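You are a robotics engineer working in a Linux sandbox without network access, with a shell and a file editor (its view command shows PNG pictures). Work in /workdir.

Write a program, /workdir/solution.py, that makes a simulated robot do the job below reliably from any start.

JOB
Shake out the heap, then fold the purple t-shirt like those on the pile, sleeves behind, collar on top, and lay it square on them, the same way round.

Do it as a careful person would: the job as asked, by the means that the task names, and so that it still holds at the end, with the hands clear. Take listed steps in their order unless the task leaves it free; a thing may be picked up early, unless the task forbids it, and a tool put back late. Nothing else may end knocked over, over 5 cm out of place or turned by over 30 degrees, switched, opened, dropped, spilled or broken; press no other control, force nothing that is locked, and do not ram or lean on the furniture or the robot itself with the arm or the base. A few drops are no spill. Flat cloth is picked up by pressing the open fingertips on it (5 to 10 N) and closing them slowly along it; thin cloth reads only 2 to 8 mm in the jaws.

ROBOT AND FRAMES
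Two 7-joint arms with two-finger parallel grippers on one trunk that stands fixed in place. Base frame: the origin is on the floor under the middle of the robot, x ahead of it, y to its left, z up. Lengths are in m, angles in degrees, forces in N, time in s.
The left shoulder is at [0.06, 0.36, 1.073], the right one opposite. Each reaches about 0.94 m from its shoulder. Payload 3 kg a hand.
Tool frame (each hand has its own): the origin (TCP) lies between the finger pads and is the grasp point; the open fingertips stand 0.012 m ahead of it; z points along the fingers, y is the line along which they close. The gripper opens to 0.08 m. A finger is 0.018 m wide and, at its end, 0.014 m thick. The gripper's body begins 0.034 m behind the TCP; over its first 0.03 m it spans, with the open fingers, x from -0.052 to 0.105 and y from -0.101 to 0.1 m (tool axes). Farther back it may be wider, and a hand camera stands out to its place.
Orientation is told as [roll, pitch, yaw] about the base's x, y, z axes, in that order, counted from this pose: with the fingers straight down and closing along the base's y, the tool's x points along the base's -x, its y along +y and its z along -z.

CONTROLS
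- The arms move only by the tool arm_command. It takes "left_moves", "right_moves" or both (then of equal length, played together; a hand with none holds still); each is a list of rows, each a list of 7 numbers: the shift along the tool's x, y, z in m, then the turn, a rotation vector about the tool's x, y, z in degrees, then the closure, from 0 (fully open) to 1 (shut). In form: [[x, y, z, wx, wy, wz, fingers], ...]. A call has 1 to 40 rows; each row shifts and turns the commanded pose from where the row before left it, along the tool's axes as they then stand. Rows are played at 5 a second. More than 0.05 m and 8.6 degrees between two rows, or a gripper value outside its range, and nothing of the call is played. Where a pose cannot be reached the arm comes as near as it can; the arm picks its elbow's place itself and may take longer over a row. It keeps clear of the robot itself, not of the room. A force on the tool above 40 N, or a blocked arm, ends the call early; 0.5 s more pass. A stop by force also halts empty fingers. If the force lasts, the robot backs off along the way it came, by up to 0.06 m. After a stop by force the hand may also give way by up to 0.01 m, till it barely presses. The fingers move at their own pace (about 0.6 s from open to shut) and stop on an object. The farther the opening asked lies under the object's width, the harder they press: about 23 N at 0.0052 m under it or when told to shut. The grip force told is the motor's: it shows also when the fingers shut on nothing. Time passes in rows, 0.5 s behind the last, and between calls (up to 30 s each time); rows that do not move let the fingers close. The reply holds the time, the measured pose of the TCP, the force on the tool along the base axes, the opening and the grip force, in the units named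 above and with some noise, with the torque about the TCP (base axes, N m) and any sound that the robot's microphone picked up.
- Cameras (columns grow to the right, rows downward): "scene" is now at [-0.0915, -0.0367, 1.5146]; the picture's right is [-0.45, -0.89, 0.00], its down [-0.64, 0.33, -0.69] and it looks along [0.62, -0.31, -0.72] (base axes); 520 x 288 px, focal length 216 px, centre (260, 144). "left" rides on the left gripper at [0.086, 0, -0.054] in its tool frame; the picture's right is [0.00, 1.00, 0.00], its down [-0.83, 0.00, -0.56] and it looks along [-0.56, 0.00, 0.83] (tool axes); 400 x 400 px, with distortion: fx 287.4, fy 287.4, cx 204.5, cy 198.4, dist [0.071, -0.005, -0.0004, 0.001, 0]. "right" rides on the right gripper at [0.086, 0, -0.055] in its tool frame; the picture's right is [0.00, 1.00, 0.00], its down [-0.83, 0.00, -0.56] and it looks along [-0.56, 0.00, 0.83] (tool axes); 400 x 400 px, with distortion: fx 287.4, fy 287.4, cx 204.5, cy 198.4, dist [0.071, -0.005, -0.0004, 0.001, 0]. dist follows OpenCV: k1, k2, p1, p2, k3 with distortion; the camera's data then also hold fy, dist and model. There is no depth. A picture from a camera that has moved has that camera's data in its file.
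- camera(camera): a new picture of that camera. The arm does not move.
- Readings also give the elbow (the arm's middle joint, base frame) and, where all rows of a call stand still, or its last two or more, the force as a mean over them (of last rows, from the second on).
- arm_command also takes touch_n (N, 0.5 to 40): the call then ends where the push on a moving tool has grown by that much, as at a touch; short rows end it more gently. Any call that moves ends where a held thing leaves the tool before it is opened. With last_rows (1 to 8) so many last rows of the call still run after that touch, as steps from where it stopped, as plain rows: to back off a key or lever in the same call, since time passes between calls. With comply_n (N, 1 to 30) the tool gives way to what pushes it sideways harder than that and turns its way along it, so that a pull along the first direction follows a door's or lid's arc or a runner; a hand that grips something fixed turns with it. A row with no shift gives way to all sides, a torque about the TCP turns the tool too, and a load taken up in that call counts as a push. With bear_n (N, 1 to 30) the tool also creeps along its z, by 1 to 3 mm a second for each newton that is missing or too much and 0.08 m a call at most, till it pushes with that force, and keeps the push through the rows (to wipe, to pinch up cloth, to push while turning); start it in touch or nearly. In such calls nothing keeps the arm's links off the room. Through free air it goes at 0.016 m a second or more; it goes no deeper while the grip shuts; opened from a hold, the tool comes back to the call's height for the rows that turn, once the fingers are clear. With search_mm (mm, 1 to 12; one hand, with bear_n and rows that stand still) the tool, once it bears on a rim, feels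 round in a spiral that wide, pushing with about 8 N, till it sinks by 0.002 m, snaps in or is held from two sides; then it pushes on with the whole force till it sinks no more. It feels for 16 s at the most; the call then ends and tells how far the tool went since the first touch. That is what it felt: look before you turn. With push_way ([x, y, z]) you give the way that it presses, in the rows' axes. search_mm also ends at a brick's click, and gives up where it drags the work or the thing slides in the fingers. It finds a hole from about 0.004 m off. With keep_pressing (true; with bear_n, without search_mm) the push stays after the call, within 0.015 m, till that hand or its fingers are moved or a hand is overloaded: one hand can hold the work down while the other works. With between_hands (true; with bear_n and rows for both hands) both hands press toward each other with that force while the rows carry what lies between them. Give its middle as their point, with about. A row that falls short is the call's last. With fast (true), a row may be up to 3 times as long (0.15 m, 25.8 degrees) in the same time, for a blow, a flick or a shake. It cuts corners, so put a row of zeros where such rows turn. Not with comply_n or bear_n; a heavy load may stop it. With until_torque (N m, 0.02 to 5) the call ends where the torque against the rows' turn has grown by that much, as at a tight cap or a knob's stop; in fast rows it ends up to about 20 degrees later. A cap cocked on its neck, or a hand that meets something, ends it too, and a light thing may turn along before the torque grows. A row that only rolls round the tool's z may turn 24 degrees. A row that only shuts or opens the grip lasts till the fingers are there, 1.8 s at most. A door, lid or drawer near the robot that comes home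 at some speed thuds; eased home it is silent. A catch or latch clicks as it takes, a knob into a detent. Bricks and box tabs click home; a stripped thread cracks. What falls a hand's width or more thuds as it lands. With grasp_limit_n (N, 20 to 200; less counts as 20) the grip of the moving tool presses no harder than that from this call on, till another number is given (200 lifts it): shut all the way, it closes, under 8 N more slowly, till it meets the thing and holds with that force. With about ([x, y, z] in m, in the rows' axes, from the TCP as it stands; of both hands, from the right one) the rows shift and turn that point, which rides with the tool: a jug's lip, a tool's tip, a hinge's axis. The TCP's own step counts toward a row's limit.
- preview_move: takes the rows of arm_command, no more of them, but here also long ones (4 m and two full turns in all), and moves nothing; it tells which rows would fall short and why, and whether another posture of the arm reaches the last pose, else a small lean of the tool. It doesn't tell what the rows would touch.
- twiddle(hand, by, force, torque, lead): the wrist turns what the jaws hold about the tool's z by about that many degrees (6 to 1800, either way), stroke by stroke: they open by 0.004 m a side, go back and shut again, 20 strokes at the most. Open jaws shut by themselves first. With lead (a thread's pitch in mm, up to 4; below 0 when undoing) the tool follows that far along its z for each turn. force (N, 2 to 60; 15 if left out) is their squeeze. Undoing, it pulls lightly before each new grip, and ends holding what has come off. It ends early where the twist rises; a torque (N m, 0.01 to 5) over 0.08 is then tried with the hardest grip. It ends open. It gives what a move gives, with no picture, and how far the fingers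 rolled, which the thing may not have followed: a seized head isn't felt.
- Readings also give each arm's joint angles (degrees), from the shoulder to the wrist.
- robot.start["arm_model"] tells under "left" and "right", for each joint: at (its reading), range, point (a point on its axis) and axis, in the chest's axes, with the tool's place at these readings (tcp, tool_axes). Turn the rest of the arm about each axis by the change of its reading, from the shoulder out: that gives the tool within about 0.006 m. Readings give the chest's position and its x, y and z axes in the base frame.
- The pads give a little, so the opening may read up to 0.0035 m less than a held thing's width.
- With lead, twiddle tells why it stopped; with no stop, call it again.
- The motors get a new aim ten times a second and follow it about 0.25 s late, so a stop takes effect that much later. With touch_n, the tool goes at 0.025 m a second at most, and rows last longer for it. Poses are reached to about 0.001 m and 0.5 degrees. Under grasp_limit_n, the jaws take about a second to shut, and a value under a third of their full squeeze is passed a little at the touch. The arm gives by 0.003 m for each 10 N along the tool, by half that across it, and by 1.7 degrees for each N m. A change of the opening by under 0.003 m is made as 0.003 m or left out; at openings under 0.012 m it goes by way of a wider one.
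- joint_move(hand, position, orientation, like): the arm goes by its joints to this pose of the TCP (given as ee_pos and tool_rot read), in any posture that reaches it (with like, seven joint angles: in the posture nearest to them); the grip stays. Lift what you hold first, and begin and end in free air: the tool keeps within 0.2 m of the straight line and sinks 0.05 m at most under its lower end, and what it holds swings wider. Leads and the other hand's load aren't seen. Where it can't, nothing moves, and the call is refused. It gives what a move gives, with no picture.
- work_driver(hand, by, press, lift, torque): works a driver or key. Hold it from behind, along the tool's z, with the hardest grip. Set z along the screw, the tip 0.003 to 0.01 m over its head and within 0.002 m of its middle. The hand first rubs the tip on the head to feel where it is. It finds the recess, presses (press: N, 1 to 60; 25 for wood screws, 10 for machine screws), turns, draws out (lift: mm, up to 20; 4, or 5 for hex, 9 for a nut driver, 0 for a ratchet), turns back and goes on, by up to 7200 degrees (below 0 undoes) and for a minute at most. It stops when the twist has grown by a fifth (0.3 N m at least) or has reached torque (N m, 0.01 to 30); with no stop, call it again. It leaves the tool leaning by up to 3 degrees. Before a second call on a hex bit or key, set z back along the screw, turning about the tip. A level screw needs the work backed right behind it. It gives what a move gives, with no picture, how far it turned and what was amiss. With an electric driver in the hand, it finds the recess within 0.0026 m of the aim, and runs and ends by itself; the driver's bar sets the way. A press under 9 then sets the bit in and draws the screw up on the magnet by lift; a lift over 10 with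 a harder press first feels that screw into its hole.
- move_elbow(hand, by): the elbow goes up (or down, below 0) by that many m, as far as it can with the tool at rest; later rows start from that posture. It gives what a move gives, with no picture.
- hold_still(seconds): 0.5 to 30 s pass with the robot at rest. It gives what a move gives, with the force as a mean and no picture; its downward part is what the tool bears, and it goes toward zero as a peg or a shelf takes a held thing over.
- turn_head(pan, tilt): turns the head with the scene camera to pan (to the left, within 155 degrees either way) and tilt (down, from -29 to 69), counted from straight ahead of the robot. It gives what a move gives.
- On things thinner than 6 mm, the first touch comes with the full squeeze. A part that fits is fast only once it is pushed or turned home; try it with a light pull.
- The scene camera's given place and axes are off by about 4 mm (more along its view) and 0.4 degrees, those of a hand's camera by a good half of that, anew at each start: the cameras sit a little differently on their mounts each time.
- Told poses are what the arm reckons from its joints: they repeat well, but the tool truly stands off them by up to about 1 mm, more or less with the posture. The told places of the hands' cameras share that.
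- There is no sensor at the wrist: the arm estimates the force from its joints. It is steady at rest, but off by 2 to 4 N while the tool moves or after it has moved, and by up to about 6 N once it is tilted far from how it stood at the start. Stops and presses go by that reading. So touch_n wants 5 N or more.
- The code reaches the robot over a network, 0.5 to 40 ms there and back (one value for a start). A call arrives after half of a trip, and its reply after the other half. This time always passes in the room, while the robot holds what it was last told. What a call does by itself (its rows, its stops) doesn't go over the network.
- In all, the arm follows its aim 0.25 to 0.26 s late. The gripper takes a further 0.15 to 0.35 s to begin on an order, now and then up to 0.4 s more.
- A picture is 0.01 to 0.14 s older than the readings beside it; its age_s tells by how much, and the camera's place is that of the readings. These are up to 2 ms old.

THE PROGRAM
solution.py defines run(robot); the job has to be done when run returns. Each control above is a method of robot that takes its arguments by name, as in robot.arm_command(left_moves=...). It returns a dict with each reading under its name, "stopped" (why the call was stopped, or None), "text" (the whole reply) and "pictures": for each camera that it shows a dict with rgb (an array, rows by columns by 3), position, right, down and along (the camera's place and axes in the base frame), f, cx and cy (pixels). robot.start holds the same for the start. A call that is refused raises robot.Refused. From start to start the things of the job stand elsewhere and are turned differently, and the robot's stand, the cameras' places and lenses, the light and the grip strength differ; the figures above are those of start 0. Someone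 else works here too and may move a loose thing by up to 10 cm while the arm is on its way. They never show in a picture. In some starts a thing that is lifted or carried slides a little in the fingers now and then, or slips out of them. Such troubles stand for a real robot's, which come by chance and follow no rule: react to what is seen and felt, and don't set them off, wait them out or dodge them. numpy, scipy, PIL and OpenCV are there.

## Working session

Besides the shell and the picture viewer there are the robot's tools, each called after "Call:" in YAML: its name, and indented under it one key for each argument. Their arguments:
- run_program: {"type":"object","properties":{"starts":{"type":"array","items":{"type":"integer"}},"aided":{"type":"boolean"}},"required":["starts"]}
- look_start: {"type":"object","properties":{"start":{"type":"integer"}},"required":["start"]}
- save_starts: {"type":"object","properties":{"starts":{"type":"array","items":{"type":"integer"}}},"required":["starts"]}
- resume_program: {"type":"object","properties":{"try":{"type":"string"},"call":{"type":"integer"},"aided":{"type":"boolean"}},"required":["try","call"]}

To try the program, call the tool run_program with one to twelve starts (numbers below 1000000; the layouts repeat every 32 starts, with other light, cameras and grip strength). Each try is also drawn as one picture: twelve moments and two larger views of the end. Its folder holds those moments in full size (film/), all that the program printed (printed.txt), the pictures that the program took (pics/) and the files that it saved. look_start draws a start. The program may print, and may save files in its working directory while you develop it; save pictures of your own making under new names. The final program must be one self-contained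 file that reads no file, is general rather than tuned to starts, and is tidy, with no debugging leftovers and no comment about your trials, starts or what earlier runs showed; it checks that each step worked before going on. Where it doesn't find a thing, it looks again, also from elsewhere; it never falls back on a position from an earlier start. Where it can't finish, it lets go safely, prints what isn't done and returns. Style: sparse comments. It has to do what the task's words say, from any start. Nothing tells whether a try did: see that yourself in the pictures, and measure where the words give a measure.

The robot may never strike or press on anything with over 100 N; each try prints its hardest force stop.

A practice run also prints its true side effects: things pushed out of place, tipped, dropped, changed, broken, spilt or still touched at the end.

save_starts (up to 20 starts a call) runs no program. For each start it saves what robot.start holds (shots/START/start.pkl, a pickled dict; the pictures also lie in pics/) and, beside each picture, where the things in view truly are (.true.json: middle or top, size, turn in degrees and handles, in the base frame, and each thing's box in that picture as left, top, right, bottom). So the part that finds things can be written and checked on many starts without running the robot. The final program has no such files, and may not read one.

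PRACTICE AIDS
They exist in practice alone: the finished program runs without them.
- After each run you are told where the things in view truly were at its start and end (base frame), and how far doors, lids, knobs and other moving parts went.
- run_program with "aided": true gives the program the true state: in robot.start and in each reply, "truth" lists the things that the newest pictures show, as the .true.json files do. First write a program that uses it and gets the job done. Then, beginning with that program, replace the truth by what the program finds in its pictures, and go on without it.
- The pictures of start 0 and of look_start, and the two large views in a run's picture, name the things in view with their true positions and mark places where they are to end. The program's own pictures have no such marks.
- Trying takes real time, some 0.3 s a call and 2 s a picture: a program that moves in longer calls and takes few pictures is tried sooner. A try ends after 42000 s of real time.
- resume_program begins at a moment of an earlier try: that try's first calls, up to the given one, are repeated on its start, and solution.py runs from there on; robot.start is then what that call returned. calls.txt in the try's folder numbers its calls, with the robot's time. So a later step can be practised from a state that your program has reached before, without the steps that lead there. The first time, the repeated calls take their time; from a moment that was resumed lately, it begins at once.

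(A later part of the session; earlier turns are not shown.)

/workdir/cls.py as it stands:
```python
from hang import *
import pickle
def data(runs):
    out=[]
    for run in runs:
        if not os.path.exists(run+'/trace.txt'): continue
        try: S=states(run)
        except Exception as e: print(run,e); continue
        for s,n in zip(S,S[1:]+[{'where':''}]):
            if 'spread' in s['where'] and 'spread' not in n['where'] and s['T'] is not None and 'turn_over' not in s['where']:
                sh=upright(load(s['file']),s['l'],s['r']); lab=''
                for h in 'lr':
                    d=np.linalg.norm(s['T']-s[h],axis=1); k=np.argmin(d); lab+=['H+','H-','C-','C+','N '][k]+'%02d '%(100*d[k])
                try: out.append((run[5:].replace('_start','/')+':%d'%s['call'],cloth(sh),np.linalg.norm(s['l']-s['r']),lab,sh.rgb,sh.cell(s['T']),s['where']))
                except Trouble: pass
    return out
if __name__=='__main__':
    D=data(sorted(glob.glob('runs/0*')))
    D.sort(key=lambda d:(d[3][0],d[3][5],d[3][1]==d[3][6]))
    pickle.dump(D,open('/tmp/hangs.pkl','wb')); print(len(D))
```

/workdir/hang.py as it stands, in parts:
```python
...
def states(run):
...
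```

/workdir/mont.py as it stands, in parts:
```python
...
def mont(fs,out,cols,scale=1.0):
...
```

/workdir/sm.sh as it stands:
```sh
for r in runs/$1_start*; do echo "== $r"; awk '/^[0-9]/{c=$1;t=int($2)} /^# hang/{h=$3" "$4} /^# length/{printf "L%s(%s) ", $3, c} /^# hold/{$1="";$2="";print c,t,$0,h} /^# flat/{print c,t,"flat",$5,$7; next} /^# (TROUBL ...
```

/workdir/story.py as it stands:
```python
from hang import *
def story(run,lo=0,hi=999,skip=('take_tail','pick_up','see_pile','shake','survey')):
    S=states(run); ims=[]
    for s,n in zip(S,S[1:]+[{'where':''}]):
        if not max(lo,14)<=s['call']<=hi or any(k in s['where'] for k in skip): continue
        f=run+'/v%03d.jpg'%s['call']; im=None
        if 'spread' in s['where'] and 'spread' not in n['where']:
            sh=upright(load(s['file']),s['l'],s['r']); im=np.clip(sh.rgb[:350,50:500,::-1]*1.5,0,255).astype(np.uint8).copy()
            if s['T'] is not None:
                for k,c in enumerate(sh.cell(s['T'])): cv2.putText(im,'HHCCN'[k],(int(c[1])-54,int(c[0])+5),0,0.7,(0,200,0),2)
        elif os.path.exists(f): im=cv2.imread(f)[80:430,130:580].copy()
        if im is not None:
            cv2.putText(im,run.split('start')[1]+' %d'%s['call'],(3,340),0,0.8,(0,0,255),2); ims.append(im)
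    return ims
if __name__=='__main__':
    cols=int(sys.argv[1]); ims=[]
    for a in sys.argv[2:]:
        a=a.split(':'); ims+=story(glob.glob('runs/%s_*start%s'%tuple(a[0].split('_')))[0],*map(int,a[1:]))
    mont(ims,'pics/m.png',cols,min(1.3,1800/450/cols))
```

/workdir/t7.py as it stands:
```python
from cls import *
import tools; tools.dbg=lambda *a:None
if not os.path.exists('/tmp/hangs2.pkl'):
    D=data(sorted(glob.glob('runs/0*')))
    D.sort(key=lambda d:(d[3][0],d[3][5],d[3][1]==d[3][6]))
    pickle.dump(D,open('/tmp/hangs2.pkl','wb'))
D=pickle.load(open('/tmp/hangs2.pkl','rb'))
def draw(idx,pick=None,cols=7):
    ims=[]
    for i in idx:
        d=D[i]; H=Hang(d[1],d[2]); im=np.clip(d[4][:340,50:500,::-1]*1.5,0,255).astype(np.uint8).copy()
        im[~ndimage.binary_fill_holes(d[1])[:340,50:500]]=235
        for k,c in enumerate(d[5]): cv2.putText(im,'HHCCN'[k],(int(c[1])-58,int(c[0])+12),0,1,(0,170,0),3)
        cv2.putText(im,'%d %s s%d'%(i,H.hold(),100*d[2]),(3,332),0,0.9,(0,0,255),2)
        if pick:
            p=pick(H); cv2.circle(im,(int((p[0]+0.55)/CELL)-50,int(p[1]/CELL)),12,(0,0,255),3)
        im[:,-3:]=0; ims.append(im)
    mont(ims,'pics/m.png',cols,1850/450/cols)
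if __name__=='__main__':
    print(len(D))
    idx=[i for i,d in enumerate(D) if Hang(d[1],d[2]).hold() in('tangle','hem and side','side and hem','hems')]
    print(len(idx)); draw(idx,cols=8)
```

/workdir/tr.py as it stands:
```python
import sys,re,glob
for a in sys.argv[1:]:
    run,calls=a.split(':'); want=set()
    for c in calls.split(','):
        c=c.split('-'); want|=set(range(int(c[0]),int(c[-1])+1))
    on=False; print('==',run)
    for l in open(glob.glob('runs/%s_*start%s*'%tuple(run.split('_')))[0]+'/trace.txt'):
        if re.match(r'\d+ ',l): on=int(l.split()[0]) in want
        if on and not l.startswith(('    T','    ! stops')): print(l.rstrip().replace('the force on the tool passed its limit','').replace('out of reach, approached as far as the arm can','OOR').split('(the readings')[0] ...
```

```bash
cd /workdir && python3 story.py 6 029_145 && bash sm.sh 029 2>&1 | sed -n 150,290p
```

```text
L0.748(248) 260 477   [far cuff,hem] 0.7683 0.027
272 496   [cuff,cuff] 0.5996 0.0447
272 496 # TROUBLE the shirt did not open out
== runs/029_start146
L0.338(17) L0.756(24) 39 72   [far cuff,hem] 0.7977 0.0207
51 92   [cuff,cuff] 0.7185 0.0256
65 114   [hem,far cuff] 0.7968 0.0141
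78 136   [hem,shoulder] 0.6424 0.0147
83 146 flat [0.0024,0.0113,0.0264] 6
94 167 flat [0.0028,0.0213,0.0266] 2305
106 190 flat [0.0027,0.0228,0.0257] 0
118 213 flat [0.0028,0.0206,0.0251] 2221
131 239 flat [0.0027,0.0161,0.0198] 6
139 254 # box ([0.5657,-0.3156],-1.6) [0.2845,0.6771]
142 261 # TROUBLE second pinch [left]
144 266 # TROUBLE the left hand holds nothing
L0.778(147) 155 288   [far cuff,hem] 0.6741 0.0343
165 307   [cuff,cuff] 0.5887 0.0312
179 327   [hem,far cuff] 0.7837 0.0231
189 345   [hem,shoulder] 0.6178 0.0211
194 356 flat [0.0028,0.0197,0.0412] 3799
205 377 flat [0.0026,0.023,0.0282] 0
218 401 flat [0.0032,0.0221,0.0278] 2366
229 422 flat [0.0028,0.0148,0.0197] 4
237 440 # box ([0.5719,-0.323],-4.4) [0.2715,0.6837]
248 462 # box ([0.5785,-0.2498],-9.5) [0.2752,0.336]
258 480 # box ([0.6024,0.0073],-1.2) [0.2928,0.1803]
258 480 # berth ([0.6052,-0.084],0.0) 9 ([0.571,-0.2826],81.0)
289 546 # box ([0.6025,0.0073],-1.2) [0.2927,0.1803]
295 562 # judge [0.006,-0.0004,0.0007,-0.0237] [0.0113,-0.0001,0.0086,-0.0215] -3.08
295 562 # TROUBLE the shirt does not lie neatly on the pile
326 643 # TROUBLE the pile is not back in its place
== runs/029_start149
L0.37(17) L0.762(24) 34 62   [far shoulder,hem] 0.747 0.0115
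50 85   [cuff,cuff] 0.5641 0.0424
64 105   [far cuff,hem] 0.683 0.0484
79 126   [cuff,cuff] 0.6389 0.0461
L0.804(87) 98 163   [hem,neck] 0.6993 0.045
111 187   [hem,fold] 0.5736 0.0443
126 208   [far shoulder,hem] 0.6248 0.0424
140 227   [hem,fold] 0.5089 0.0527
L0.812(148) 160 262   [far shoulder,hem] 0.7645 0.0357
175 289   [hem,hem] 0.4403 0.0472
189 309   [twist,twist] 0.6477 0.0509
L0.686(198) 210 351   [hem,far shoulder] 0.766 0.02
222 370   [hem,fold] 0.6116 0.0421
237 396   [hem,far cuff] 0.7273 0.0272
247 416   [hem,shoulder] 0.6094 0.0308
252 426 flat [0.0066,0.0306,0.0659] 2688
267 451 flat [0.0024,0.0265,0.0314] 0
278 472 flat [0.0032,0.0245,0.0297] 1300
290 494 flat [0.0029,0.021,0.0249] 0
298 510 # box ([0.5728,-0.2692],-1.5) [0.2749,0.6857]
309 533 # box ([0.573,-0.193],0.0) [0.278,0.346]
319 550 # box ([0.577,0.062],0.0) [0.29,0.196]
319 550 # berth ([0.5729,-0.0434],-3.7) 0 ([0.5558,-0.2437],86.3)
353 625 # box ([0.576,0.062],0.0) [0.288,0.196]
359 642 # judge [0.0212,0.0037,-0.0105,0.0066] [0.0262,0.0034,0.002,0.0128] 3.318
359 642 # TROUBLE forced recovery
== runs/029_start150
L0.28(17) L0.774(24) 34 65   [far shoulder,hem] 0.7384 0.0197
47 85   [cuff,cuff] 0.4699 0.0584
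59 105   [far cuff,hem] 0.6216 0.0537
74 131   [hem,far cuff] 0.6556 0.0459
86 151   [neck,hem] 0.6536 0.028
100 171   [hem,far shoulder] 0.7412 0.0259
114 192   [twist,twist] 0.7607 0.0426
L0.728(122) 134 231   [far cuff,hem] 0.8 0.0223
149 254   [cuff,cuff] 0.7404 0.0276
162 274   [hem,far cuff] 0.8 0.0016
172 294   [hem,shoulder] 0.62 0.0214
178 306 flat [0.0021,0.0133,0.0403] 0
190 328 flat [0.0042,0.0205,0.0244] 1716
202 351 flat [0.0035,0.0177,0.0222] 0
210 367 # box ([0.5594,-0.3033],-3.9) [0.2798,0.6771]
220 386 # box ([0.5624,-0.2376],-7.9) [0.2772,0.339]
230 407 # box ([0.6115,-0.0025],-17.2) [0.2829,0.1838]
230 407 # berth ([0.6018,-0.0954],-6.7) 4 ([0.5612,-0.2926],79.3)
267 488 # box ([0.6114,-0.0022],-17.2) [0.2826,0.1832]
269 494 # TROUBLE second pinch [right]
271 499 # TROUBLE the right hand holds nothing
== runs/029_start152
L0.434(17) 20 34 # TROUBLE the shirt is not in view
L0.566(27) L0.728(34) 46 85   [twist,twist] 0.7874 0.0197
L0.766(54) 66 121   [far cuff,hem] 0.8 0.022
78 140   [cuff,cuff] 0.7064 0.015
88 157   [hem,far cuff] 0.7654 0.0307
98 177   [hem,shoulder] 0.6192 0.0241
103 188 flat [0.002,0.0124,0.041] 0
114 210 flat [0.0031,0.0237,0.0281] 1459
126 235 flat [0.0033,0.0236,0.026] 0
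134 250 # box ([0.5688,-0.2879],-2.9) [0.2703,0.682]
145 275 # box ([0.5729,-0.2158],-6.6) [0.2767,0.3422]
155 294 # box ([0.6035,0.0561],-6.5) [0.2868,0.1977]
155 294 # berth ([0.5915,-0.0447],-7.9) 0 ([0.5597,-0.2432],82.1)
185 352 # box ([0.6027,0.0556],-6.8) [0.2876,0.1979]
191 368 # judge [0.0077,0.0072,-0.0176,0.0014] [0.0118,0.0042,-0.0108,0.0065] 0.3619
```

View /workdir/pics/m.png

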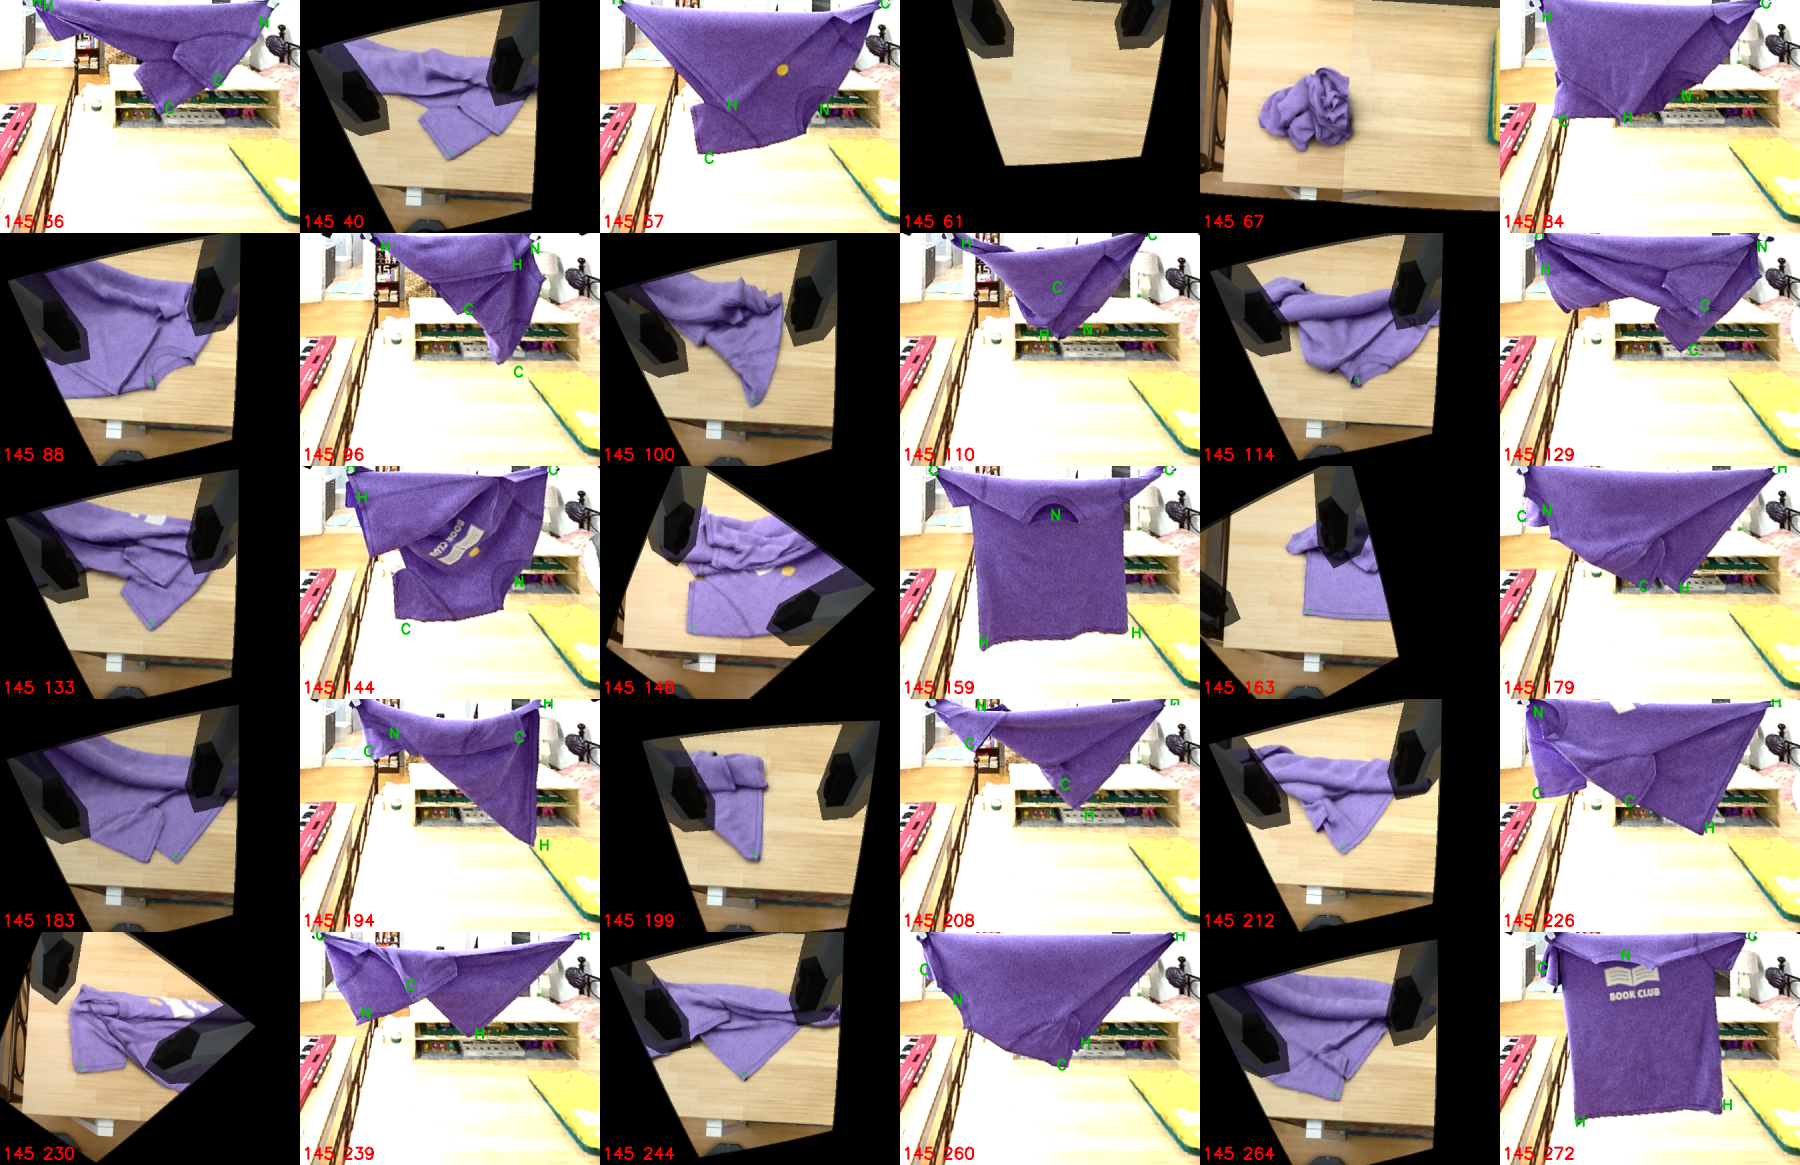

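```bash
cd /workdir && python3 tr.py 029_145:55-64; python3 tr.py 029_152:14-22; cat hang.py t13.py
```

```text
== 029_145
55 103.7 look<spread<hang_by_tails ['scene']
# spread 0.7805 0.044 2.127
56 105.0 spread<hang_by_tails<take_corner 16:15:26
    l [0.5516,0.1957,1.488] [0,-25,-64] F [-0.1,-2.9,-2.3] w 0.0025 27.5 e [0.14,0.35,1.39] q [13,-0,-3,61,21,103,-46]
    r [0.5031,-0.6014,1.487] [-12,-25,61] F [0.8,1.8,-0.3] w 0.0037 22.4 e [0.11,-0.46,1.38] q [68,-13,-91,58,11,107,-79]
57 105.0 look<spread<hang_by_tails ['scene']
# spread 0.8 0.03 2.373
# hang 0.8 0.0337 [hem,far cuff]
# hold [hem,far cuff]
58 109.1 take_shoulder<open_out<make_strip 16:16:55
    l [0.4476,0.1652,0.9182] [0,0,-64] F [-0.3,-2.1,-0.3] w 0.0025 27.2 e [0.11,0.33,1.39] q [22,-4,5,149,0,35,-37]
    r [0.4016,-0.6357,0.9185] [-0,-0,57] F [-0.1,0.7,0.5] w 0.0037 23.7 e [0.07,-0.45,1.39] q [33,-11,-74,148,-18,36,-83]
59 110.7 release<watch<take_shoulder 16:17:45
    l [0.4477,0.1656,0.918] [0,0,-64] F [-1.4,-1.4,-1.1] w 0.0025 27.5 e [0.11,0.33,1.39] q [22,-4,5,149,0,35,-37]
    r [0.4019,-0.6361,0.9583] [-0,-0,57] F [-0.1,-0.5,0.5] w 0.0397 0.0 e [0.03,-0.46,1.38] q [25,-19,-65,146,-25,45,-78]
60 112.6 watch<take_shoulder<open_out 16:18:43
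    l [0.4479,0.1663,0.9178] [-0,0,-64] F [-1.6,-1,-1.7] w 0.0025 27.3 e [0.11,0.33,1.39] q [22,-4,5,149,0,35,-37]
    r [0.6516,-0.3161,1.047] [0,12,4] F [0.4,0.2,1.5] w 0.0797 0.0 e [0.22,-0.29,1.35] q [40,21,-41,98,13,79,-9]
61 112.6 look<view<watch ['right']
# TROUBLE the shirt is not in view
62 118.5 set_down<clear_table<fold 16:21:57
    l [0.6475,-0.1907,0.8793] [0,-10,-43] F [-0.2,-1.5,0.5] w 0.0025 26.7 e [0.3,0.16,1.18] q [37,56,10,64,-10,50,4]
    r [0.4251,-0.5594,1.048] [-0,0,50] F [0,-0.9,0.4] w 0.0797 0.1 e [-0.03,-0.48,1.36] q [26,-34,-51,143,-29,63,-55]
63 120.2 release<set_down<clear_table 16:23:02
    l [0.6482,-0.1909,0.958] [0,-10,-43] F [-1.1,-1.3,-0.9] w 0.0403 0.2 e [0.29,0.17,1.21] q [37,51,10,61,-10,59,4]
    r [0.4255,-0.5594,1.048] [-0,0,50] F [0.4,-0.5,-0.2] w 0.0797 0.1 e [-0.03,-0.48,1.36] q [26,-34,-51,143,-29,63,-55]
64 122.6 overview<pick_up<open_out 16:23:39
    l [0.5373,-0.0225,1.198] [0,8,-3] F [-0.5,-0.5,0] w 0.0797 0.1 e [0.19,0.27,1.36] q [31,14,8,80,2,92,35]
    r [0.5106,-0.4628,1.198] [0,8,-3] F [0,-0.2,2] w 0.0797 0.0 e [0.06,-0.41,1.4] q [27,-16,-34,112,-9,89,-2]
== 029_152
14 20.5 pick_up<open_out<make_strip 15:31:42
    l [0.4774,0.2116,1.048] [0,0,-50] F [-1.5,-0.5,0.6] w 0.0799 0.1 e [0.05,0.36,1.4] q [18,-16,1,140,0,56,-31]
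    r [0.6666,-0.2933,0.7932] [0,0,0] F [1,-0.7,2.3] w 0.0799 0.0 e [0.31,-0.36,1.28] q [-4,36,11,113,-11,32,14]
15 22.2 grip<pick_up<open_out 15:33:47
    l [0.4775,0.2115,1.048] [0,0,-50] F [-1,-0.4,0.6] w 0.0799 0.1 e [0.05,0.36,1.4] q [18,-16,1,140,0,56,-31]
    r [0.6661,-0.294,0.7922] [0,-0,0] F [-0.3,0.2,2.7] w 0.0184 19.7 e [0.31,-0.36,1.28] q [-4,36,10,113,-11,32,14]
16 27.7 shake<hang_by_tails<open_out 15:38:59
    l [0.4774,0.2111,1.048] [0,0,-50] F [0.1,-0.6,0.6] w 0.0799 0.1 e [0.05,0.36,1.4] q [18,-16,1,140,0,56,-31]
    r [0.5868,-0.1444,1.597] [-0,-48,22] F [-0.8,1,-4.2] w 0.0144 41.8 e [0.14,-0.33,1.39] q [-4,0,27,56,-1,76,0]
17 27.7 look<shake<hang_by_tails ['scene']
# length 0.434
18 31.7 take_tail<hang_by_tails<open_out 15:42:12
    l [0.4771,0.211,1.048] [0,0,-50] F [-0.2,-1.1,0.3] w 0.0799 0.1 e [0.05,0.36,1.4] q [18,-16,1,140,0,56,-31]
    r [0.5657,-0.4355,0.9928] [-0,-20,-8] F [1,1.9,-2.8] w 0.0137 37.8 e [0.11,-0.36,1.4] q [-21,-7,12,146,4,20,-3]
19 34.5 take_tail<hang_by_tails<open_out 15:44:34
    l [0.477,0.2115,1.048] [0,0,-50] F [-0.3,-0.4,0.4] w 0.0799 0.1 e [0.05,0.36,1.4] q [18,-16,1,140,0,56,-31]
    r [0.5915,-0.0863,1.021] [0,8,-1] F [-0.7,1.1,0.3] w 0.0799 0.1 e [0.22,-0.32,1.36] q [2,17,26,105,-4,67,30]
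20 34.5 look<view<take_tail ['right']
# TROUBLE the shirt is not in view
21 36.7 overview<pick_up<open_out 15:44:46
    l [0.5409,-0.0145,1.199] [-0,8,-4] F [-0.6,-0.7,0] w 0.0799 0.0 e [0.19,0.28,1.36] q [24,14,14,80,1,92,35]
    r [0.514,-0.4541,1.198] [0,8,-4] F [0.6,0.4,0.2] w 0.0799 0.0 e [0.07,-0.35,1.4] q [-22,-13,9,112,1,88,-9]
22 36.7 look<view<overview ['left']
from tools import *
import re,os
def states(run):
    L=open(run+'/trace.txt').read().split('\n'); out=[]; P={}
    fs=sorted(glob.glob(run+'/pics/*.png'),key=lambda f:int(os.path.basename(f).split('_')[0]))
    fs=[f for f in fs if not os.path.basename(f).startswith('000')]; k=0; fs=fs[len(fs)-sum(bool(re.match(r'\d+ \S+ look',l)) for l in L):]
    for i,l in enumerate(L):
        if l.startswith('    l ') or l.startswith('    r '): P[l[4]]=np.array(eval(l.split()[1])); P[l[4]+'w']=float(l.split()[6])
        if l.startswith('# survey'): P['top']=float(l.split()[2])
        if re.match(r'\d+ \S+ look',l):
            T=None
            if L[i+1].startswith('    T'): t=L[i+1].split(); T=np.array(eval(t[1])+[eval(t[2])])
            out.append(dict(P,file=fs[k],call=int(l.split()[0]),where=l.split()[2],T=T)); k+=1
    return out
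if __name__=='__main__':
    ims=[]
    for run in sys.argv[1:]:
        S=states(run)
        for s,n in zip(S,S[1:]+[{'where':''}]):
            if 'spread' in s['where'] and 'spread' not in n['where']:
                sh=upright(load(s['file']),s['l'],s['r']); im=sh.rgb[:360,40:510,::-1].copy()
                im=np.clip(im*1.5,0,255).astype(np.uint8)
                if s['T'] is not None:
                    for k,c in enumerate(sh.cell(s['T'])): cv2.putText(im,'HHCCN'[k],(int(c[1])-44,int(c[0])+5),0,0.7,(0,200,0),2)
                cv2.putText(im,s['file'][5:16]+' %d'%s['call'],(3,350),0,0.7,(0,0,255),2); ims.append(im)
        while len(ims)%5 and len(sys.argv)<8: ims.append(ims[0]*0)
    mont(ims,'pics/m.png',5,0.72)
from t7 import *
import tools
rows=[]
for i,e in enumerate(D):
    H=Hang(e[1],e[2]); h=H.hold()
    if h in (READY,DIAGONAL,CUFFS,('hem','cuff')): continue
    s=NEXT_CORNER[h][1] if h in NEXT_CORNER else H.sleeve_side()
    rows.append((str(h),i,H.corner(s)))
ims=[]
for h,i,p in sorted(rows,key=lambda r:r[:2]):
    e=D[i]; im=np.clip(e[4][:340,50:500,::-1]*1.5,0,255).astype(np.uint8).copy(); im[~ndimage.binary_fill_holes(e[1])[:340,50:500]]=235
    for k,c in enumerate(e[5]): cv2.putText(im,'HHCCN'[k],(int(c[1])-58,int(c[0])+20),0,1.2,(0,170,0),4)
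    cv2.circle(im,(int((p[0]+0.55)/CELL)-50,int(p[1]/CELL)),14,(0,0,255),4)
    cv2.putText(im,'%d %s'%(i,re.sub("[(') ]",'',h)),(3,332),0,1.2,(0,0,255),3); im[:,-3:]=0; ims.append(im)
print(len(ims)); mont(ims,'pics/m.png',10,1900/450/10)
```

```bash
cd /workdir && cat raw.py tools.py t7.py; ls runs/029_start145/film runs/029_start152/film; python3 - <<'E'
from hang import *
ims=[]
for run,calls in (('runs/029_start145',(61,65,66,67)),('runs/029_start152',(17,20,22,23))):
    for s in states(run):
        if s['call'] in calls:
            im=cv2.imread(s['file']); im=cv2.resize(im,(400,400)); cv2.putText(im,str(s['call']),(3,30),0,1,(0,0,255),2); ims.append(im)
mont(ims,'pics/m.png',4,1)
E
```

```text
from hang import *
# raw.py COLS SCALE 018_0:117,119 ... : raw pictures by call number
ims=[]
for a in sys.argv[3:]:
    r,c=a.split(':'); S={s['call']:s for s in states(glob.glob('runs/%s_*start%s'%tuple(r.split('_')))[0])}
    for k in c.split(','):
        im=cv2.imread(S[int(k)]['file'])
        if im.shape[1]==520: im=cv2.resize(im[68:288,150:450],(545,400),interpolation=cv2.INTER_CUBIC)
        cv2.putText(im,r+' '+k,(3,15),0,0.5,(0,0,255),1); ims.append(im)
mont(ims,'pics/m.png',int(sys.argv[1]),float(sys.argv[2]))
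import json,glob,sys,numpy as np,cv2
from mont import mont
exec(open('/workdir/dev/base.py').read())
exec(open('/workdir/dev/vis.py').read())
def load(f,w=0.08):
    f=f.replace('.png','')
    p=json.load(open(f+'.json'))
    for k in ('position','right','down','along','dist'):
        if k in p: p[k]=np.array(p[k],float)
    p['rgb']=cv2.imread(f+'.png')[...,::-1].copy()
    if 'dist' in p:
        y=p['right'];z=-0.5632*p['down']+0.8264*p['along'];x=np.cross(y,z);R=np.column_stack([x,y,z])
        p['tcp']=p['position']-R@[0.086,0,-0.054]
        p['fingers']=finger_corners(p['tcp'],R,w)
    return p
def wall(p,x,y0=0.45,y1=-0.65,z0=1.6,z1=0.7,res=0.002):
    Z,Y=np.meshgrid(np.arange(z0,z1,-res),np.arange(y0,y1,-res),indexing='ij')
    uv=project(p,np.stack([Z*0+x,Y,Z],-1)).astype(np.float32)
    return cv2.remap(p['rgb'][...,::-1],uv[...,0],uv[...,1],cv2.INTER_CUBIC)
def top(p,z,x0=1.1,x1=0.3,y0=0.3,y1=-0.95,res=0.002,grid=True):
    X,Y=np.meshgrid(np.arange(x0,x1,-res),np.arange(y0,y1,-res),indexing='ij')
    uv=project(p,np.stack([X,Y,X*0+z],-1)).astype(np.float32)
    im=cv2.remap(p['rgb'][...,::-1],uv[...,0],uv[...,1],cv2.INTER_CUBIC)
    if grid:
        for x in np.arange(0,1.3,0.1):
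            for y in np.arange(-1.2,0.5,0.1):
                cv2.circle(im,(int(round((y0-y)/res)),int(round((x0-x)/res))),2 if abs(y)<1e-6 or abs(x-0.5)<1e-6 else 1,(0,0,255),-1)
    return im
exec(open('/workdir/dev/shirt.py').read())
from cls import *
import tools; tools.dbg=lambda *a:None
if not os.path.exists('/tmp/hangs2.pkl'):
    D=data(sorted(glob.glob('runs/0*')))
    D.sort(key=lambda d:(d[3][0],d[3][5],d[3][1]==d[3][6]))
    pickle.dump(D,open('/tmp/hangs2.pkl','wb'))
D=pickle.load(open('/tmp/hangs2.pkl','rb'))
def draw(idx,pick=None,cols=7):
    ims=[]
    for i in idx:
        d=D[i]; H=Hang(d[1],d[2]); im=np.clip(d[4][:340,50:500,::-1]*1.5,0,255).astype(np.uint8).copy()
        im[~ndimage.binary_fill_holes(d[1])[:340,50:500]]=235
        for k,c in enumerate(d[5]): cv2.putText(im,'HHCCN'[k],(int(c[1])-58,int(c[0])+12),0,1,(0,170,0),3)
        cv2.putText(im,'%d %s s%d'%(i,H.hold(),100*d[2]),(3,332),0,0.9,(0,0,255),2)
        if pick:
            p=pick(H); cv2.circle(im,(int((p[0]+0.55)/CELL)-50,int(p[1]/CELL)),12,(0,0,255),3)
        im[:,-3:]=0; ims.append(im)
    mont(ims,'pics/m.png',cols,1850/450/cols)
if __name__=='__main__':
    print(len(D))
    idx=[i for i,d in enumerate(D) if Hang(d[1],d[2]).hold() in('tangle','hem and side','side and hem','hems')]
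    print(len(idx)); draw(idx,cols=8)
runs/029_start145/film:
00_0s.png
01_73s.png
02_155s.png
03_243s.png
04_286s.png
05_331s.png
06_379s.png
07_415s.png
08_437s.png
09_474s.png
10_494s.png
11_532s.png

runs/029_start152/film:
00_0s.png
01_35s.png
02_69s.png
03_91s.png
04_119s.png
05_139s.png
06_177s.png
07_215s.png
08_251s.png
09_301s.png
10_359s.png
11_414s.png
```

View /workdir/pics/m.png

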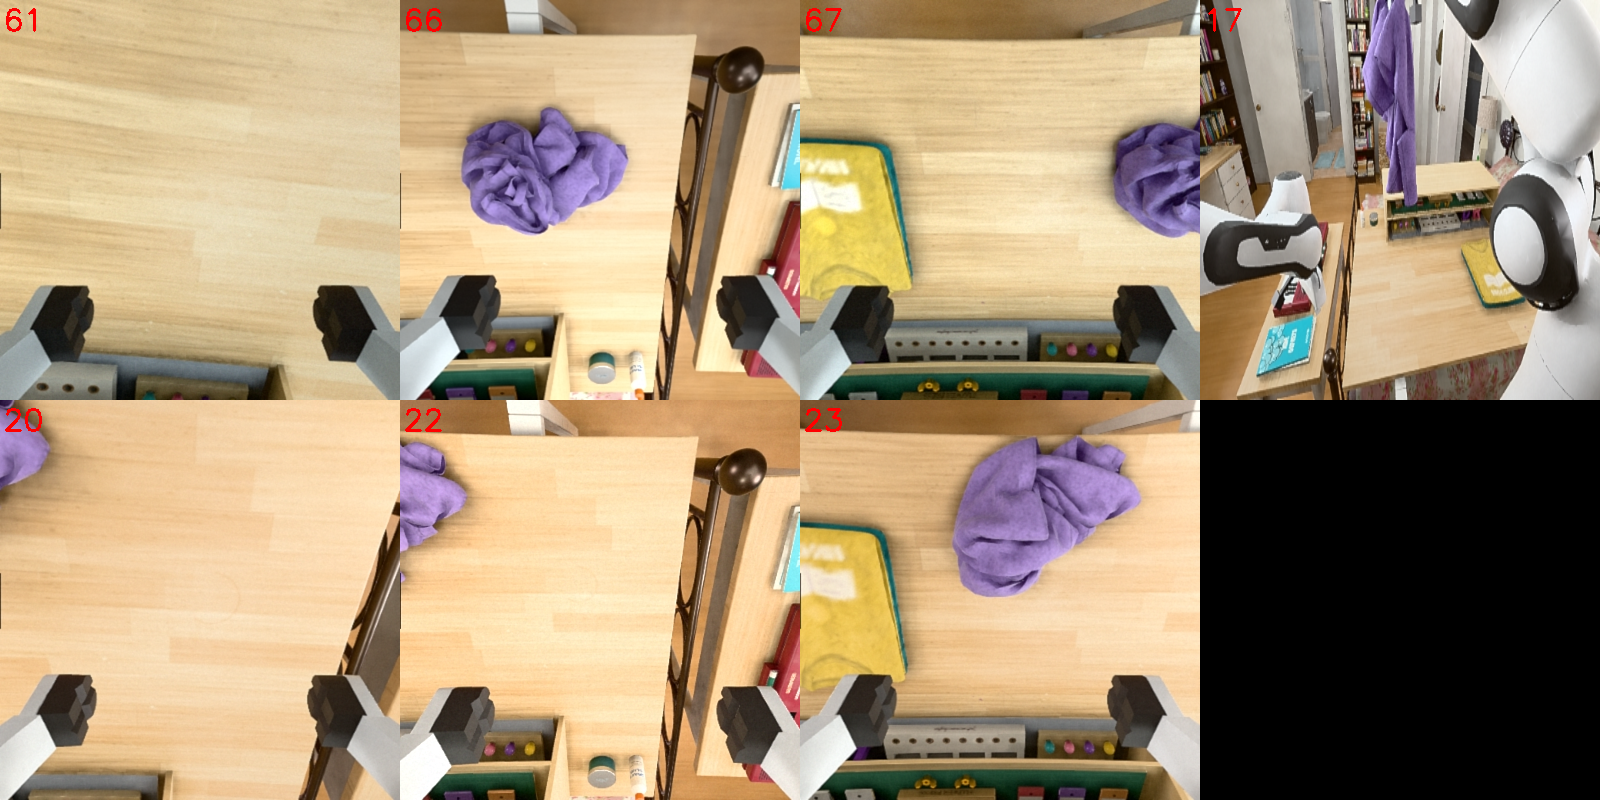

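```bash
cd /workdir && cat res.py t15.py feet.py vv.py; python3 res.py 029_128 029_139 029_141 029_152 029_134 029_149
```

```text
from hang import *
import tools; tools.dbg=lambda *a:None
# res.py 027_84 ... : pile before, shirt just laid, shirt at the end, all in the pile's frame
def crop(pic,F,z,res=0.001):
    U,V=np.meshgrid(np.arange(0.24,-0.24,-res),np.arange(-0.2,0.2,res),indexing='ij')
    P=np.dstack([F.place(np.stack([U,V],-1)),U*0+z]); uv=project(pic,P).astype(np.float32)
    return cv2.remap(pic['rgb'],uv[...,0],uv[...,1],cv2.INTER_CUBIC)
def cont(m): return max(cv2.findContours(m.astype(np.uint8),cv2.RETR_EXTERNAL,cv2.CHAIN_APPROX_NONE)[0],key=len)
def ext(m):
    if not m.any(): return np.zeros(4,int)
    r,c=np.nonzero(m); return np.array([c.min()-200,c.max()-200,240-r.max(),240-r.min()])
def mid(m):
    rows=[np.nonzero(x)[0] for x in m[120:380]]; cols=[np.nonzero(x)[0] for x in m.T[100:300]]
    return np.round([np.median([x[0] for x in rows if len(x)])-200,np.median([x[-1] for x in rows if len(x)])-200,240-np.median([x[-1] for x in cols if len(x)]),240-np.median([x[0] for x in cols if len(x)])])
ims=[]
for a in sys.argv[1:]:
    run=glob.glob('runs/%s_*start%s'%tuple(a.split('_')))[0]; S=states(run)
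    J=[i for i,s in enumerate(S) if 'judge' in s['where']]
    if not J: print(a,'no judge'); continue
    j=J[-1]; top=S[j]['top']; b=[s for s in S[:j] if 'see_pile' in s['where']][-1]
    pic=load(b['file']); F=find_pile(pic,top+0.036,90); im0=crop(pic,F,top+0.029)
    r,g,bl=np.moveaxis(im0.astype(float)+8,-1,0); y=np.log(g/bl); y0=np.percentile(y,85)
    ym=largest(ndimage.binary_opening(ndimage.binary_fill_holes((y>y0-0.3)&(r>0.9*g)&(r<1.4*g)&(np.log(r/g)<0.4*y)&(abs(np.arange(400)-200)<146)),iterations=5))
    im1=crop(load(S[j]['file']),F,top+0.045); m1=largest(ndimage.binary_fill_holes(purple(im1)))
    pic=load(S[-1]['file']); G=find_pile(pic,top+0.045,0,True) or F; im2=crop(pic,G,top+0.045); m2=largest(ndimage.binary_fill_holes(purple(im2)))
    print(a,'(left right fold collar) pile',ext(ym),'| shirt extreme',ext(m1)-ext(ym),'median',mid(m1)-mid(ym),'| size',np.diff(ext(ym))[::2],np.diff(ext(m1))[::2],'end',np.diff(ext(m2))[::2])
    for im in (im0,im1): cv2.drawContours(im,[cont(ym)],0,(255,0,0),1)
    cv2.putText(im0,a,(3,470),0,0.7,(255,0,0),2)
    ims+=[x[...,::-1].copy() for x in (im0,im1,im2)]
mont(ims,'pics/m.png',6 if len(ims)>6 else 3,0.76 if len(ims)>6 else 1.2)
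from hang import *
import tools; tools.dbg=lambda *a:None
ims=[]
for run in sorted(sum((glob.glob('runs/%s*'%r) for r in sys.argv[1:]),[])):
    S=states(run); txt=open(run+'/trace.txt').read()
    for i,s in enumerate(S):
        if 'glance<double_back' in s['where']:
            t=txt[txt.index('\n%d '%(s['call']-3)):]
            F=eval(re.search(r'# corners (\S+)',t)[1]); dr=float(re.search(r'# drawn (\S+)',t)[1])
            m=re.search(r'\n%d .*\n    l (\S+).*\n    r (\S+)'%(s['call']+1),t); e=(np.array(eval(m[1]))+eval(m[2]))/2
            h=F.local((s['l']+s['r'])/2)[1]; n=S[i+2]; p=S[i-1]
            print(run[-3:],'w %.1f %.1f'%(1000*s['lw'],1000*s['rw']),'drawn %.3f'%dr,'true neck %.3f'%(F.local(s['T'][4])[1]-h),'z %.3f'%(s['T'][4,2]-s['top']),'hem-neck before',(F.local(p['T'][:2])[:,1]-F.local(p['T'][4])[1]).round(3),'drawn',(F.local(s['T'][:2])[:,1]-F.local(s['T'][4])[1]).round(3),
              'neck-end %.3f'%(F.local(n['T'][4])[1]-F.local(e)[1]),'neck moved',(F.local(n['T'][4])-F.local(s['T'][4])).round(3),'lat %.3f'%(F.local(s['T'][4])-F.local(p['T'][4]))[0])
            pic=load(s['file']); c=project(pic,s['T'][4]).astype(int); im=cv2.resize(pic['rgb'][c[1]-80:c[1]+40,max(c[0]-110,0):max(c[0]-110,0)+140,::-1],None,fx=2.6,fy=2.6,interpolation=cv2.INTER_CUBIC)
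            cv2.putText(im,run[-3:],(3,20),0,0.7,(0,0,255),2); ims.append(im)
mont(ims,'pics/m.png',5,1)
from hang import *
# feet.py PATTERN HAND RUNS...
pat,hand=sys.argv[1:3]; out=[]
for run in sorted(sum((glob.glob('runs/%s*'%r) for r in sys.argv[3:]),[])):
    txt=open(run+'/trace.txt').read(); S=states(run); top=S[-1]['top']
    C=re.findall(r'\n(\d+) (\S+) (\S+)[^\n]*\n    l (\S+) (\S+) F (\S+) w (\S+) (\S+)[^\n]*\n    r (\S+) (\S+) F (\S+) w (\S+) (\S+)',txt)
    o=3 if hand=='l' else 8
    for i,c in enumerate(C):
        if c[2].startswith('grip<gather') and re.search(pat,C[i-1][2]) and 0.03<float(C[i-1][o+3])<0.075 and 'gather' not in C[i-2][2]:
            w=float((C[i+1] if C[i+1][2].startswith('gather') else c)[o+3]); 
            if w>0.03: continue
            R=rpy(*eval(C[i-1][o+1])); p=np.array(eval(C[i-1][o]))+TIP*R[:,2]; z=eval(c[o])[2]+TIP*R[2,2]-0.009*abs(R[2,0])-top; op=float(C[i-1][o+3])
            V=[s for s in S if s['call']<int(c[0]) and 'view' in s['where']]; V=[s for s in V[-2:] if s['call']>=V[-1]['call']-1]
            pic=min((load(s['file']) for s in V),key=lambda q:np.linalg.norm(q['position']-p))
            X,Y=np.meshgrid(np.linspace(0.07,-0.07,200),np.linspace(0.07,-0.07,200),indexing='ij')
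            uv=project(pic,np.dstack([X+p[0],Y+p[1],X*0+top+0.004+1.5*max(z,0)])).astype(np.float32)
            im=cv2.remap(pic['rgb'][...,::-1],uv[...,0],uv[...,1],cv2.INTER_CUBIC)
            for s in(1,-1):
                q=np.array([R@[x,s*(op/2+y),0] for x,y in((-.009,0),(.009,0),(.009,.014),(-.009,.014))])
                cv2.polylines(im,[(100-q[:,1::-1]/0.0007).astype(np.int32)],True,(0,255,0),1)
            w2=float(C[min(i+2,len(C)-1) if C[i+1][2].startswith('gather') else i+1][o+3])
            cv2.putText(im,'%s w%.1f>%.1f z%.0f'%(run.split('start')[1],1000*w,1000*w2*(w2<0.02),1000*z),(2,14),0,0.5,(0,0,255),2); out.append((w,im))
out.sort(key=lambda x:x[0]); mont([x[1] for x in out[:45]],'pics/m%s.png'%os.environ.get('O',''),9,1)
from tools import *
# vv.py COLS SCALE r0 r1 c0 c1 029_132:183 ...
cols,sc,r0,r1,c0,c1=[eval(x) for x in sys.argv[1:7]]; ims=[]
for a in sys.argv[7:]:
    r,cs=a.split(':')
    for c in cs.split(','):
        im=cv2.resize(cv2.imread('runs/%s_start%s/v%03d.jpg'%(*r.split('_'),int(c)))[r0:r1,c0:c1],None,fx=sc,fy=sc,interpolation=cv2.INTER_CUBIC)
        cv2.putText(im,r[4:]+':'+c,(3,18),0,0.6,(0,0,255),2); ims.append(im)
mont(ims,'pics/m.png',cols,1)
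029_128 (left right fold collar) pile [-139  144 -178  181] | shirt extreme [ 6 20  2 -7] median [ 16.  12.   3. -10.] | size [283 359] [297 350] end [291 346]
029_139 (left right fold collar) pile [-139  143 -179  180] | shirt extreme [ -5   9 -13   3] median [ -4.   6.  -2. -12.] | size [282 359] [296 375] end [294 367]
029_141 (left right fold collar) pile [-141  143 -178  180] | shirt extreme [-4  3  2 12] median [-3.  2.  4. 17.] | size [284 358] [291 368] end [282 357]
029_152 (left right fold collar) pile [-136  143 -176  180] | shirt extreme [-12  -7  -7  12] median [-11.  -9.  -3.  12.] | size [279 356] [284 375] end [278 365]
029_134 (left right fold collar) pile [-139  145 -181  182] | shirt extreme [-22  -2  -1   5] median [-16.  -7.   9.   5.] | size [284 363] [304 369] end [0 0]
029_149 (left right fold collar) pile [-139  143 -177  180] | shirt extreme [-24   6 -13  10] median [-20.  -9.  -3.   7.] | size [282 357] [312 380] end [3 2]
```

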